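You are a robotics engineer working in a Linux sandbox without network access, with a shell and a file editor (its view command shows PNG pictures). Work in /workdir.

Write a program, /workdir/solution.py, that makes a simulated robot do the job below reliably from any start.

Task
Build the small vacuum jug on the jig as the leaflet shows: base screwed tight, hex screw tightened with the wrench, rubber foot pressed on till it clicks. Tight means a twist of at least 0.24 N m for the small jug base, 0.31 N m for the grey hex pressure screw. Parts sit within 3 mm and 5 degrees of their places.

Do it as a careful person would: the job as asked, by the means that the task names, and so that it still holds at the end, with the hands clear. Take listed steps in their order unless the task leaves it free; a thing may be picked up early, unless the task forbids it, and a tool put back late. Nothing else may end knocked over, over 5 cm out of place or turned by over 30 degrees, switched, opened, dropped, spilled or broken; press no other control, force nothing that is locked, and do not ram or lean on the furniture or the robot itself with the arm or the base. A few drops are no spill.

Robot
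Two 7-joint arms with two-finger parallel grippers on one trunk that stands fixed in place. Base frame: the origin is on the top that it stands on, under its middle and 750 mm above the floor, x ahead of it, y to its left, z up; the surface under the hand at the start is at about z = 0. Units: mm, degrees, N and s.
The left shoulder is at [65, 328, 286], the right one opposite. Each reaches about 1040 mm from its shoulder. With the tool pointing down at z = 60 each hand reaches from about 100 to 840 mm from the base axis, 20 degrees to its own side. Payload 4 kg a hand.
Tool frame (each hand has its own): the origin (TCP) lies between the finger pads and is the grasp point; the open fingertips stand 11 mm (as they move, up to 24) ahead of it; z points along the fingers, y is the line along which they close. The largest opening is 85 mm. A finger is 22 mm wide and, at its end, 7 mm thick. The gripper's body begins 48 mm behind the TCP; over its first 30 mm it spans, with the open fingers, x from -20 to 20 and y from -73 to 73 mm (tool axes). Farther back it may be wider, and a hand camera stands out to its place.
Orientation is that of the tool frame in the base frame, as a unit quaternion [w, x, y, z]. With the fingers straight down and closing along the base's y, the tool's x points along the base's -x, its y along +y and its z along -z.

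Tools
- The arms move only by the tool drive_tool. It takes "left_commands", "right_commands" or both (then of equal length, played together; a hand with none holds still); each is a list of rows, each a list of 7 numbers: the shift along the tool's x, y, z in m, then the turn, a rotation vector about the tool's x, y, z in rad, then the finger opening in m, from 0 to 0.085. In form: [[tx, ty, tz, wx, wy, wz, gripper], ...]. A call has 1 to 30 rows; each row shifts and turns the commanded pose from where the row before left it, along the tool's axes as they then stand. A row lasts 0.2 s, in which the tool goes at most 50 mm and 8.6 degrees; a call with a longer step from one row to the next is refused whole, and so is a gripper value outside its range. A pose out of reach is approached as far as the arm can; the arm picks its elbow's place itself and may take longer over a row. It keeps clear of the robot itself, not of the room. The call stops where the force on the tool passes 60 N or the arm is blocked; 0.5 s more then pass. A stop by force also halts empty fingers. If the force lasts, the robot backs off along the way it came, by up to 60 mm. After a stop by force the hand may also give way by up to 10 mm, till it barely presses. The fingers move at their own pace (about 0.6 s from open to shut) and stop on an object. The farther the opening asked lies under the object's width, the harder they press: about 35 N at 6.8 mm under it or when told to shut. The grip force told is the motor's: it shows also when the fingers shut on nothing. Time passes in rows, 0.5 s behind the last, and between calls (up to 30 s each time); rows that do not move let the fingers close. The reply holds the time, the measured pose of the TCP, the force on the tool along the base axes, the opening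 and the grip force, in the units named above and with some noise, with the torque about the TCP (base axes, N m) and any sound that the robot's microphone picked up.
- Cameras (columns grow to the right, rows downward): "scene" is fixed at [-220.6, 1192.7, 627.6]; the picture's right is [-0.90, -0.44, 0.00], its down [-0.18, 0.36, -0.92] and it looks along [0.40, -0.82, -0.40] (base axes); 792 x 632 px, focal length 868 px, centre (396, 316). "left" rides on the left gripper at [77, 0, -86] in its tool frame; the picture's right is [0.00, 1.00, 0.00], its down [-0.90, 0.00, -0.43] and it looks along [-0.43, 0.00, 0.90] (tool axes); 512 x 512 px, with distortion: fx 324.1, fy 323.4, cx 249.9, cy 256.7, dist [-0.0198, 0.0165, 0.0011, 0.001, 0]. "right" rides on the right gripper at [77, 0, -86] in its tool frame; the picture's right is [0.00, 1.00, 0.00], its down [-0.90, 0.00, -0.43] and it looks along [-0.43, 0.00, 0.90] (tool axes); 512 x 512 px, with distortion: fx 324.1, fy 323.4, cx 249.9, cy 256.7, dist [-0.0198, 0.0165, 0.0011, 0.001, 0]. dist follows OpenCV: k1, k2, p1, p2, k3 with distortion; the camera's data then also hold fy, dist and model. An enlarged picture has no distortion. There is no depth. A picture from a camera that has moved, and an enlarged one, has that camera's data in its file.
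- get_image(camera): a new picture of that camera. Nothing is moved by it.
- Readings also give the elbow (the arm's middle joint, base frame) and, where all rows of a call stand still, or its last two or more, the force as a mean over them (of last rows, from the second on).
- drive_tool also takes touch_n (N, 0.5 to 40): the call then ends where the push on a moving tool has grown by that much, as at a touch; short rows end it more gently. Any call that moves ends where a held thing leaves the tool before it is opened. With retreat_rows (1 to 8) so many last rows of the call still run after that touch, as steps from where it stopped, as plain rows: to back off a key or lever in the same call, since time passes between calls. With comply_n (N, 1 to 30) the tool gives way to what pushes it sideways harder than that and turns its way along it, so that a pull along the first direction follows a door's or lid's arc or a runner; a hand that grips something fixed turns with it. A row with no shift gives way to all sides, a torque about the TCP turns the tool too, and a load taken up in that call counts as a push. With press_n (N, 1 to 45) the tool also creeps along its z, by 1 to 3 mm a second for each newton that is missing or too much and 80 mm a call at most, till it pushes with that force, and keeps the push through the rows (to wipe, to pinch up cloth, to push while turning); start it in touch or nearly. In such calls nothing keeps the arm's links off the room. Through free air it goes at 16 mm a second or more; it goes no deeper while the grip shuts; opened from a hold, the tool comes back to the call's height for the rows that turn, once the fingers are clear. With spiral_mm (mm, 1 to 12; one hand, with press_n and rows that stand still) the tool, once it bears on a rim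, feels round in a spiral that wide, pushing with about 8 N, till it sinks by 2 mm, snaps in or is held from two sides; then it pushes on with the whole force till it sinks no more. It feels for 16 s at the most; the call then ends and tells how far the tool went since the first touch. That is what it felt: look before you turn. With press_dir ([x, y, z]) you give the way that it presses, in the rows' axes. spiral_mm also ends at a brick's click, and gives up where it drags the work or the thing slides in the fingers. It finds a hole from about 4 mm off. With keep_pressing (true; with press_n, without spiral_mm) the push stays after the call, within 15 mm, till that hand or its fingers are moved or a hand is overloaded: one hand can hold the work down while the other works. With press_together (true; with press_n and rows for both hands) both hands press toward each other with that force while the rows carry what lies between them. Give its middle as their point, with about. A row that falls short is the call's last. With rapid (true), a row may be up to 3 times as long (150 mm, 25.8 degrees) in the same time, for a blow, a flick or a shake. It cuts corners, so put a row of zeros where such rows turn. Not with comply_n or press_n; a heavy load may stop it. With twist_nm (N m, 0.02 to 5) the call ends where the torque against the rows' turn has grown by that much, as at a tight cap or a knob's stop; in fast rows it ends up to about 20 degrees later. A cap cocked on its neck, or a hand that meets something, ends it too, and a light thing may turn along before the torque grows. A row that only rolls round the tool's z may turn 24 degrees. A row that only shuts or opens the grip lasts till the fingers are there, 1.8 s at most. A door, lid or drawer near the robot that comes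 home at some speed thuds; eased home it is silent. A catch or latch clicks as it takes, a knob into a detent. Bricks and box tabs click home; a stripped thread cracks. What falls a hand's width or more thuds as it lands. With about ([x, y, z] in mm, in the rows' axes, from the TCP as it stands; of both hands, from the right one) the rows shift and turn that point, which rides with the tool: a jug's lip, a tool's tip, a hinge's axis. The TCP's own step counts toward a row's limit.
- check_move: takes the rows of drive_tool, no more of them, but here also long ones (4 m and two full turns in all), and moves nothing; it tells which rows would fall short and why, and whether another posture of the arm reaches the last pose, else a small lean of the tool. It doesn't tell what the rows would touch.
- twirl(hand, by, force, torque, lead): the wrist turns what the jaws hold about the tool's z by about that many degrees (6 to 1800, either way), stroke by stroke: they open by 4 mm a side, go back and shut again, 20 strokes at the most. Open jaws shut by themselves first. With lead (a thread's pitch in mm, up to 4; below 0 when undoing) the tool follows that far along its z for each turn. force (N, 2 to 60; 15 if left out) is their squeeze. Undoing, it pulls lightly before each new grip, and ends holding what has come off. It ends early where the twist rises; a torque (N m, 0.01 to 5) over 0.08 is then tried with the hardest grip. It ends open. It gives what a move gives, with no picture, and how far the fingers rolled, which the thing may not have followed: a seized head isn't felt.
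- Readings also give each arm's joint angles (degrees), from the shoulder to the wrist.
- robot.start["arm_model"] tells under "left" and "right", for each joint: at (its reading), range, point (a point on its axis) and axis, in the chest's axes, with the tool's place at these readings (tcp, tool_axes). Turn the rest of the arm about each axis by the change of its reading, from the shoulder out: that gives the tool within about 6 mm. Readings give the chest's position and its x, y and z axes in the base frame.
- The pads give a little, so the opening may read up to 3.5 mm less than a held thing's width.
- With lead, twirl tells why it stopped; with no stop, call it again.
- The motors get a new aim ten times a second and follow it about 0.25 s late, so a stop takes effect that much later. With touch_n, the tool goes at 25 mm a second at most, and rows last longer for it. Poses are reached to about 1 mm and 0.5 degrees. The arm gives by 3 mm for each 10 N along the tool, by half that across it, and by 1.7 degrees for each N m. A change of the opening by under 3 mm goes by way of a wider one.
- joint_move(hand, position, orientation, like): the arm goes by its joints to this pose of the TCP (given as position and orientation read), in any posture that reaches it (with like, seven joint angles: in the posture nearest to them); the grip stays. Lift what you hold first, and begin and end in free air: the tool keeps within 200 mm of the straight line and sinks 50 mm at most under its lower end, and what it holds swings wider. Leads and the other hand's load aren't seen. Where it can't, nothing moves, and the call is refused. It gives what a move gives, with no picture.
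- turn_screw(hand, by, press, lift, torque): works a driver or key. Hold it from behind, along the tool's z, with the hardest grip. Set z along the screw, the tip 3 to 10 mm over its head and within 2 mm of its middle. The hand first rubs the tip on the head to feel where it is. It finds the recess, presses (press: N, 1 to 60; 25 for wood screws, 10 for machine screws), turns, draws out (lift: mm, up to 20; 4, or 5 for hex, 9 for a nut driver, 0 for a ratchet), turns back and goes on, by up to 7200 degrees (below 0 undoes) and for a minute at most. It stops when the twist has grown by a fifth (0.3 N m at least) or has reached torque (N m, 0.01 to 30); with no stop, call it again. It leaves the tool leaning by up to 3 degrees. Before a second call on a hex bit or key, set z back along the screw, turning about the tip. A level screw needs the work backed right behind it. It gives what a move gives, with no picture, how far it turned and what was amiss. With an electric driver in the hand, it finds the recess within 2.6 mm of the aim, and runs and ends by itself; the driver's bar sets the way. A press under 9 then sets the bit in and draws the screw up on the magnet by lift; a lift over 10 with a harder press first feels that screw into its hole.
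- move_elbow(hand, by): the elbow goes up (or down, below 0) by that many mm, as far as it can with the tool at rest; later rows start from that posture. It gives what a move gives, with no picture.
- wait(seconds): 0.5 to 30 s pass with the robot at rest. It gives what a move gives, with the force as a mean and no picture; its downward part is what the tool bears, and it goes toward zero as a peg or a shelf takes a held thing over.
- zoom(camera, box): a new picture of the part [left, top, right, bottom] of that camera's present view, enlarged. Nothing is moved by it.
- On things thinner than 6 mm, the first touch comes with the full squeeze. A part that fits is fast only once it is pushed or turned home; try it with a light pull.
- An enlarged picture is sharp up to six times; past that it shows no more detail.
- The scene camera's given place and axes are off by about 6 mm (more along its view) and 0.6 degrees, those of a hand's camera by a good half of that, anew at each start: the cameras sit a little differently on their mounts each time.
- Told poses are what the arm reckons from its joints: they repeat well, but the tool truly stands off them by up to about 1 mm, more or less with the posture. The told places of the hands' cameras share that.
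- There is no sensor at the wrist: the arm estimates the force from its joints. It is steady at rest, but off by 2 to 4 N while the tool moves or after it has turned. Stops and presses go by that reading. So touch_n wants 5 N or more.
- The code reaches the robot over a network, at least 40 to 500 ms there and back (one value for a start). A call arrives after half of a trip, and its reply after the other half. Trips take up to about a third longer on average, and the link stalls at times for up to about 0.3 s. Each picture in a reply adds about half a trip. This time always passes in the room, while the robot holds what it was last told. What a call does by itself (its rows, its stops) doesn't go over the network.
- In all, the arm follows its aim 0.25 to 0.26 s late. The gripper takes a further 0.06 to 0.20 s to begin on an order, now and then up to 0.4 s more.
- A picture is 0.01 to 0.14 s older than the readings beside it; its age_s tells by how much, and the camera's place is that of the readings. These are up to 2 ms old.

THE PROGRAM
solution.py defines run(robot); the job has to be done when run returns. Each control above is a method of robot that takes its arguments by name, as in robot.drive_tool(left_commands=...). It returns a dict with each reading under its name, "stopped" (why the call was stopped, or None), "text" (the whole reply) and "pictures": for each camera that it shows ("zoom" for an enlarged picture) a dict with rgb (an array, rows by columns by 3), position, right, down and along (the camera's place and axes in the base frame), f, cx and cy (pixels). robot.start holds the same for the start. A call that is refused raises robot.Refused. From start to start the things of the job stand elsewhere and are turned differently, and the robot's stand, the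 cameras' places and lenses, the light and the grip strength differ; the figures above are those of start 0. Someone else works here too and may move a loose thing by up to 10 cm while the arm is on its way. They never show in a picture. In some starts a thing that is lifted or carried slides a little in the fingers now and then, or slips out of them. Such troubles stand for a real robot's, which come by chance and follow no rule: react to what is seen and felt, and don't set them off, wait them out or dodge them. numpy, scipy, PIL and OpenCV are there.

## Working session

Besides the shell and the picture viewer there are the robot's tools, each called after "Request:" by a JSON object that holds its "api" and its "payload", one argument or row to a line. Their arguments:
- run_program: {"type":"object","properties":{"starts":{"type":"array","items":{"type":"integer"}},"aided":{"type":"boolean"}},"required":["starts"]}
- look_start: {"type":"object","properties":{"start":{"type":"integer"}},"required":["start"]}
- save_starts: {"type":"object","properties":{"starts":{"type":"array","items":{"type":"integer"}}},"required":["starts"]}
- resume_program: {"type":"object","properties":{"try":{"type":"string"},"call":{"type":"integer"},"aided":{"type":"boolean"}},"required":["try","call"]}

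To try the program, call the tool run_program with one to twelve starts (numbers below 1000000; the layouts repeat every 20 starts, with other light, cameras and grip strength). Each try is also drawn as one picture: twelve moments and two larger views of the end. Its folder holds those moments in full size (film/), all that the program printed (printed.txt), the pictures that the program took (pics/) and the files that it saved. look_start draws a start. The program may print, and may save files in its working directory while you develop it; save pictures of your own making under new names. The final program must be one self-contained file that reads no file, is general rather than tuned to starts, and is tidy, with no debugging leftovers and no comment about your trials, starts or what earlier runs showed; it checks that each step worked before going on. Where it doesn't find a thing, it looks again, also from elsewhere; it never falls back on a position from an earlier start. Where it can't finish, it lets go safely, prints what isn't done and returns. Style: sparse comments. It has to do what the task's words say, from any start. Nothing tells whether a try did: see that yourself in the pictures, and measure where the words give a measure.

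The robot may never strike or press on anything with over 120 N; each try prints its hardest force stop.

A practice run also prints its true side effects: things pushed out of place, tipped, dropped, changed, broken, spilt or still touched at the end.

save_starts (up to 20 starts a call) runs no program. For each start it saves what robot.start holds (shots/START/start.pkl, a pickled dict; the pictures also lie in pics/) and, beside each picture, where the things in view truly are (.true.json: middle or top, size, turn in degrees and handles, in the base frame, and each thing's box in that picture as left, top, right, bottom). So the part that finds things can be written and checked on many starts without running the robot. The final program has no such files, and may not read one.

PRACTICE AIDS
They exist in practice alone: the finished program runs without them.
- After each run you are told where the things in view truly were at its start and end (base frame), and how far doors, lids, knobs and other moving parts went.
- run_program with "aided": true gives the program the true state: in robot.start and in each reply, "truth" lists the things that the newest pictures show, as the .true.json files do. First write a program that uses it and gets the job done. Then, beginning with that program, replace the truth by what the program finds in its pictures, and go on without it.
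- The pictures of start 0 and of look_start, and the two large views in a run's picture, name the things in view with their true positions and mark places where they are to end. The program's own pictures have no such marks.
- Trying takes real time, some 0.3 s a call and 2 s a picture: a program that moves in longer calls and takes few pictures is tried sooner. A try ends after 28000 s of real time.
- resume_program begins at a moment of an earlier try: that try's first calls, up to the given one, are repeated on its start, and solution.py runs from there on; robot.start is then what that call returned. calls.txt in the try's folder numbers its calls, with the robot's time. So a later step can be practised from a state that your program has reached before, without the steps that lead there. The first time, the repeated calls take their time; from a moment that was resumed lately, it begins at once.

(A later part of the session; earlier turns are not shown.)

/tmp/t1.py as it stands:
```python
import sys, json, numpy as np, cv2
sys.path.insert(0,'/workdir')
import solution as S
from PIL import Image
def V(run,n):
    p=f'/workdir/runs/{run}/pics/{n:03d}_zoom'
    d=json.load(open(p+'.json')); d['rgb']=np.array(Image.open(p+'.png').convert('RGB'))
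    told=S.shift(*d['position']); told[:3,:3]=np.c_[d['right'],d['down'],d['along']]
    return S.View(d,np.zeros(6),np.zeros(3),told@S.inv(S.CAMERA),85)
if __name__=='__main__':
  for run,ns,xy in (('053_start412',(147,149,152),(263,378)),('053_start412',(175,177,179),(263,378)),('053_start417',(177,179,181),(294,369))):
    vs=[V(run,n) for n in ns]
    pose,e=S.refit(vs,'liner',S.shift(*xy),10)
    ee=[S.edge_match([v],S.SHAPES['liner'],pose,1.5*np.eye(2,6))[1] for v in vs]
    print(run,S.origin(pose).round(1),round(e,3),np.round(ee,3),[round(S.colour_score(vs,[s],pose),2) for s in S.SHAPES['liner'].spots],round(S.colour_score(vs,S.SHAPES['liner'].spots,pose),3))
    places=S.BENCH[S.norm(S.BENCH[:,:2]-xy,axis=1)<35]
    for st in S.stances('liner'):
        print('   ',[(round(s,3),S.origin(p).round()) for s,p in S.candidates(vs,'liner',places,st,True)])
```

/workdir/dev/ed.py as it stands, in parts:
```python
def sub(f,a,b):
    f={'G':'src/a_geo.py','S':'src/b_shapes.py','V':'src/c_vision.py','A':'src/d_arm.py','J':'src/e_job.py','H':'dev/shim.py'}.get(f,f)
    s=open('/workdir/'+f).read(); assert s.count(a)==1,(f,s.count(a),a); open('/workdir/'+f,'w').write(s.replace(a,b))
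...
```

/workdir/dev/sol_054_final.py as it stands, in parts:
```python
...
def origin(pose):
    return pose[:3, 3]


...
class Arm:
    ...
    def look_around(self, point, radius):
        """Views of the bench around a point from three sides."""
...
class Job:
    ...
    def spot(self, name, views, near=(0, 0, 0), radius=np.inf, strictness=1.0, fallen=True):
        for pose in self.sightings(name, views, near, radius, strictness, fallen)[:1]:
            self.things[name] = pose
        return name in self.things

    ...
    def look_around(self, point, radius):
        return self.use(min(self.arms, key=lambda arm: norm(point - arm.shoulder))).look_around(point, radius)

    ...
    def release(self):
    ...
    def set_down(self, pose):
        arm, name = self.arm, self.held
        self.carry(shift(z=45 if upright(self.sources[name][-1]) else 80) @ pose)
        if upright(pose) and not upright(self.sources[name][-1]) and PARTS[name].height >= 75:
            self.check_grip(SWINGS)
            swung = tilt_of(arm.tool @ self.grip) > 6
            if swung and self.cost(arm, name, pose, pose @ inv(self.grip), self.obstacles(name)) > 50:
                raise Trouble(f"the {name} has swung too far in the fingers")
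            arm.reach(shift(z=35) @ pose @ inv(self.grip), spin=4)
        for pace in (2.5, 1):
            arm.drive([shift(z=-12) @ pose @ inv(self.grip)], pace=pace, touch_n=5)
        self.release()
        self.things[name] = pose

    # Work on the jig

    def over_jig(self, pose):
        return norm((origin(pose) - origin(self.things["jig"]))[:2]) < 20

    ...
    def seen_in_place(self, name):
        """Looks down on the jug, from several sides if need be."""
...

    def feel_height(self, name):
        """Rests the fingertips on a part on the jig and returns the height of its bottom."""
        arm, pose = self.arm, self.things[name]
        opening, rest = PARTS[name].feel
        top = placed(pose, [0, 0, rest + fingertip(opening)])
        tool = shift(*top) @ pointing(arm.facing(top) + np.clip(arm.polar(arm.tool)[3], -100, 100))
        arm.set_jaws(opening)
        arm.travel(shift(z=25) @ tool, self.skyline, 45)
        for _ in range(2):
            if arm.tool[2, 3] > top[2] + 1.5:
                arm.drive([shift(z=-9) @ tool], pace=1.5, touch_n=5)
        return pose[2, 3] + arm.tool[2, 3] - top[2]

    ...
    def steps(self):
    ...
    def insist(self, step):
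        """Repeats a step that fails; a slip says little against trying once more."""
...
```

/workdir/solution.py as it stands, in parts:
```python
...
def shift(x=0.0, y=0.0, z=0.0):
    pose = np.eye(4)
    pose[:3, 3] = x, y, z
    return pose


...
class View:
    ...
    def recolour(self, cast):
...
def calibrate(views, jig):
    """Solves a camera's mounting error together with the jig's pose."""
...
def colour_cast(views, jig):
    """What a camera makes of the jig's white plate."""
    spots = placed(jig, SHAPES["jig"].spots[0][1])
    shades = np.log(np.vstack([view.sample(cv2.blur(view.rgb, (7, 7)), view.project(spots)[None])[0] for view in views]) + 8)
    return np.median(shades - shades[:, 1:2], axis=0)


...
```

View /tmp/m428.png

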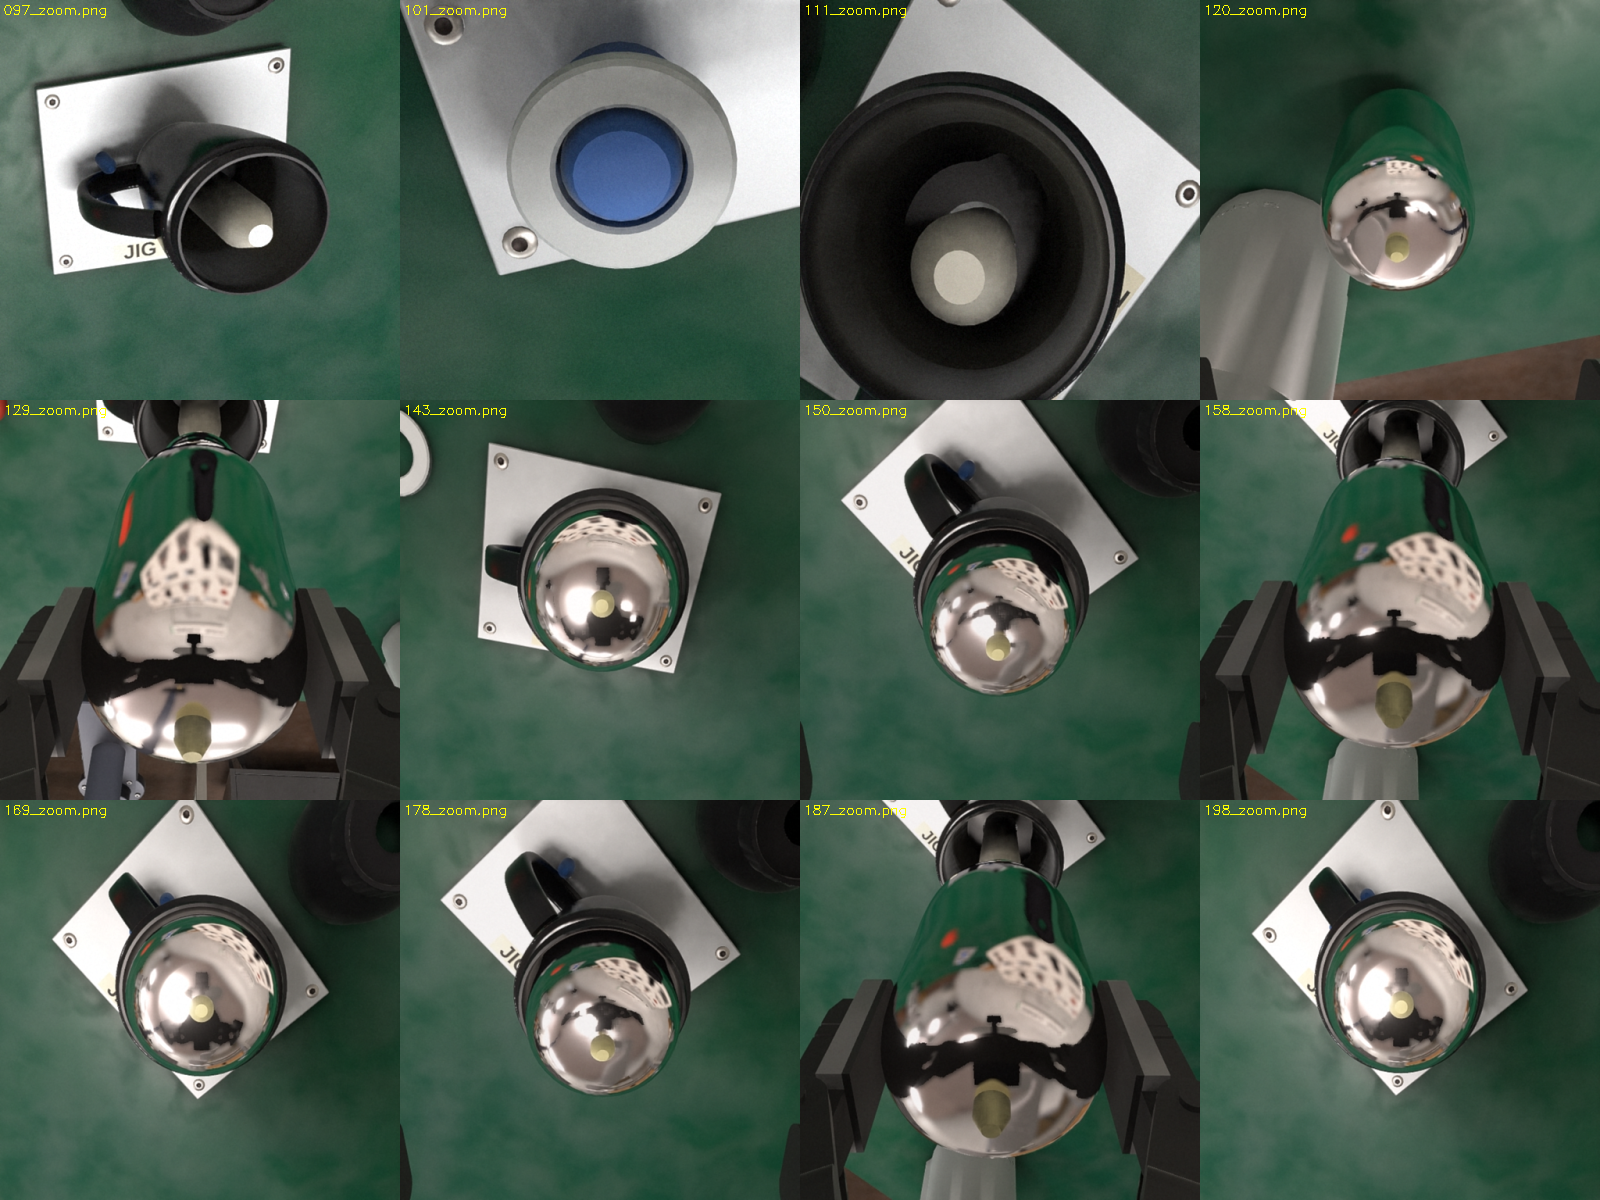

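View /tmp/ends.png

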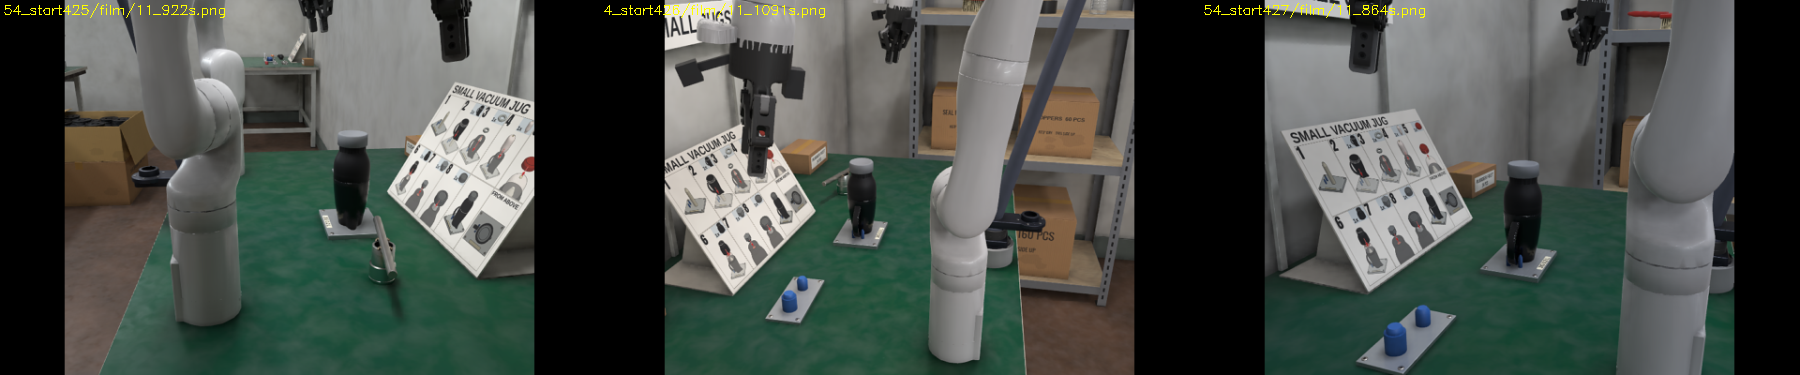

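```bash
cd /workdir; python - <<'E'
p='src/e_job.py'; s=open(p).read()
a='''                raise
            self.release()
        if not self.seen_in_place(name):
'''
b='''                raise
            self.release()
            if name == "ring" and self.seen_beside_jig(name):
                raise
        if not self.seen_in_place(name):
'''
assert s.count(a)==1; s=s.replace(a,b)
a='''    def feel_height(self, name):
'''
b='''    def seen_beside_jig(self, name):
        post = origin(self.arm.jig)
        self.spot(name, self.arm.look_around(post, 500), post, 340)
        return not self.over_jig(self.things[name])

'''+a
assert s.count(a)==1; open(p,'w').write(s.replace(a,b))
E
./mk.sh final; cp solution.py dev/sol_055_final.py; diff solution.py dev/sol_054_final.py; cat >> solution.py <<'E'


def run(robot):
    import time
    began, count, note = time.time(), [0], Arm.note

    def guarded(self, reply):
        count[0] += 1
        if count[0] > 190 or time.time() - began > 220:
            raise TimeoutError
        note(self, reply)
    Arm.note = guarded
    job = Job(robot)
    try:
        for label, step in job.steps()[:4]:
            job.insist(step)
            print("shortened test, done:", label, round(time.time() - began))
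    except (TimeoutError, Trouble) as error:
        print("shortened test, cut:", repr(error))
E
python -c "import solution"
```

```text
1409 solution.py
1218,1222d1217
<     def seen_beside_jig(self, name):
<         post = origin(self.arm.jig)
<         self.spot(name, self.arm.look_around(post, 500), post, 340)
<         return not self.over_jig(self.things[name])
< 
1247,1248d1241
<             if name == "ring" and self.seen_beside_jig(name):
<                 raise
```

Request:
{"api": "run_program", "payload": {
  "starts": [428,412]
}}

```text
start 428: the program ran to its end; ended at 249 s after 115 calls; force stops 0; side effects: sj liner is still touched; picture: runs/055_start428/film.png
truly, at the start (base frame, mm): small jug shell middle [495.0, 329.0, 53.0], turned -63.0 degrees; small seal ring middle [385.0, 286.0, 37.0], turned -90.0 degrees; small glass liner middle [122.0, 234.0, 66.0], turned 30.0 degrees; red rubber cushion middle [293.0, 106.0, 7.0], turned -144.0 degrees; small jug base middle [432.0, -67.0, 38.0], turned 121.0 degrees; grey hex pressure screw middle [291.0, -339.0, 11.0], turned -25.0 degrees; grey rubber foot middle [299.0, -487.0, 11.0], turned 104.0 degrees; leaflet middle [594.0, 1.0, 133.0], turned -90.0 degrees; bench socket wrench middle [446.0, -321.0, 36.0], turned -96.0 degrees
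truly, at the end (base frame, mm): small jug shell middle [326.0, -48.0, 63.0], turned -88.0 degrees; small seal ring middle [325.0, -59.0, 26.0], turned -129.0 degrees; small glass liner middle [326.0, -61.0, 95.0], turned 50.0 degrees; red rubber cushion middle [293.0, 106.0, 7.0], turned -144.0 degrees; small jug base middle [432.0, -67.0, 38.0], turned 121.0 degrees; grey hex pressure screw middle [291.0, -339.0, 11.0], turned -25.0 degrees; grey rubber foot middle [299.0, -487.0, 11.0], turned 104.0 degrees; leaflet middle [594.0, 1.0, 133.0], turned -90.0 degrees; bench socket wrench middle [446.0, -321.0, 36.0], turned -96.0 degrees
shortened test, done: finding the jig 79
shortened test, done: shell on the jig 124
shortened test, done: seal ring in the shell 149
shortened test, done: liner in the shell 193

start 412: the program ran to its end; ended at 296 s after 123 calls; force stops 0; side effects: sj liner is still touched; picture: runs/055_start412/film.png
truly, at the start (base frame, mm): small jug shell middle [120.0, 129.0, 53.0], turned -157.0 degrees; small seal ring middle [385.0, 286.0, 37.0], turned -90.0 degrees; small glass liner middle [259.0, 386.0, 66.0], turned -67.0 degrees; red rubber cushion middle [375.0, 71.0, 7.0], turned -90.0 degrees; small jug base middle [208.0, -164.0, 38.0], turned 158.0 degrees; grey hex pressure screw middle [431.0, -87.0, 11.0], turned -21.0 degrees; grey rubber foot middle [185.0, -360.0, 11.0], turned 117.0 degrees; bench socket wrench middle [401.0, -297.0, 36.0], turned -69.0 degrees; leaflet middle [595.0, -34.0, 133.0], turned -90.0 degrees; box of rubber feet middle [645.0, -520.0, 35.0], turned -94.0 degrees
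truly, at the end (base frame, mm): small jug shell middle [326.0, -48.0, 63.0], turned -90.0 degrees; small seal ring middle [324.0, -60.0, 26.0], turned -127.0 degrees; small glass liner middle [325.0, -59.0, 95.0], turned -87.0 degrees; red rubber cushion middle [375.0, 71.0, 7.0], turned -90.0 degrees; small jug base middle [208.0, -164.0, 38.0], turned 158.0 degrees; grey hex pressure screw middle [431.0, -87.0, 11.0], turned -21.0 degrees; grey rubber foot middle [185.0, -360.0, 11.0], turned 117.0 degrees; leaflet middle [595.0, -34.0, 133.0], turned -90.0 degrees; bench socket wrench middle [401.0, -297.0, 36.0], turned -69.0 degrees
shortened test, done: finding the jig 82
shortened test, done: shell on the jig 142
shortened test, done: seal ring in the shell 178
shortened test, done: liner in the shell 217
```

```bash
cd /workdir; cp dev/sol_055_final.py solution.py; tail -4 solution.py; python -c "import solution"
```

```text
def run(robot):
    Job(robot).build()
```

```bash
cd /workdir; cat > /tmp/t3.py <<'E'
import os;os.environ["OPENBLAS_NUM_THREADS"]="1"
import sys,glob,types; sys.path.insert(0,'/tmp')
from t1 import *
from collections import defaultdict
first=sorted(int(os.path.basename(f).split('_')[0]) for f in glob.glob('/workdir/runs/054_start428/pics/*_zoom.png'))[:4]
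for what,run,ns,post in (('no loose ring','053_start417',(170,172,174),(325,190)),('no loose ring','053_start415',(168,170,172),(325,-60)),('no loose ring','053_start412',(168,171,173),(325,-60)),('ring on its peg','054_start428',first,(325,40))):
    vs=[V(run,n) for n in ns]
    j=S.Job.__new__(S.Job); j.doubts=defaultdict(list); j.clutter=np.zeros((0,3))
    j.things={'jig':S.shift(*post),'ring':S.shift(*post,160)}
    j.arm=types.SimpleNamespace(jig=S.shift(*post),look_around=lambda p,r:vs)
    print(what,run,j.seen_beside_jig('ring'),S.origin(j.things['ring']).round())
E
timeout 60 python /tmp/t3.py; cmp solution.py dev/sol_055_final.py && echo final in place; grep -c "shortened\|truth\|open(" solution.py
```

```text
no loose ring 053_start417 False [325. 190. 160.]
no loose ring 053_start415 False [325. -60. 160.]
no loose ring 053_start412 False [325. -60. 160.]
ring on its peg 054_start428 False [325.  40. 160.]
final in place
0
```

```bash
cd /workdir; cat > /tmp/t4.py <<'E'
import os;os.environ["OPENBLAS_NUM_THREADS"]="1"
import sys,glob,types; sys.path.insert(0,'/tmp')
from t1 import *
from collections import defaultdict
for run,post in (('054_start428',(325,-60)),('054_start427',(325,40)),('054_start425',(325,-60))):
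    ns=sorted(int(os.path.basename(f).split('_')[0]) for f in glob.glob(f'/workdir/runs/{run}/pics/*_zoom.png'))
    vs=[V(run,n) for n in ns[:4]+ns[12:16]]
    mount,jig=S.calibrate(vs,S.shift(*post)); cast=S.colour_cast(vs[-4:],jig)
    for v in vs: v.recolour(cast)
    j=S.Job.__new__(S.Job); j.doubts=defaultdict(list); j.clutter=np.zeros((0,3))
    j.things={'jig':jig,'ring':S.shift(*post,160)}
    j.arm=types.SimpleNamespace(jig=S.shift(y=100)@jig,look_around=lambda p,r:vs[:4])
    print(run,S.origin(jig).round(),j.seen_beside_jig('ring'),S.origin(j.things['ring']).round())
E
timeout 60 python /tmp/t4.py; cmp solution.py dev/sol_055_final.py && echo final in place
```

```text
054_start428 [324. -60.   0.] True [383. 286.  34.]
054_start427 [324.  40.   0.] True [383. 386.  34.]
054_start425 [325. -58.   0.] True [385. 286.  34.]
final in place
```

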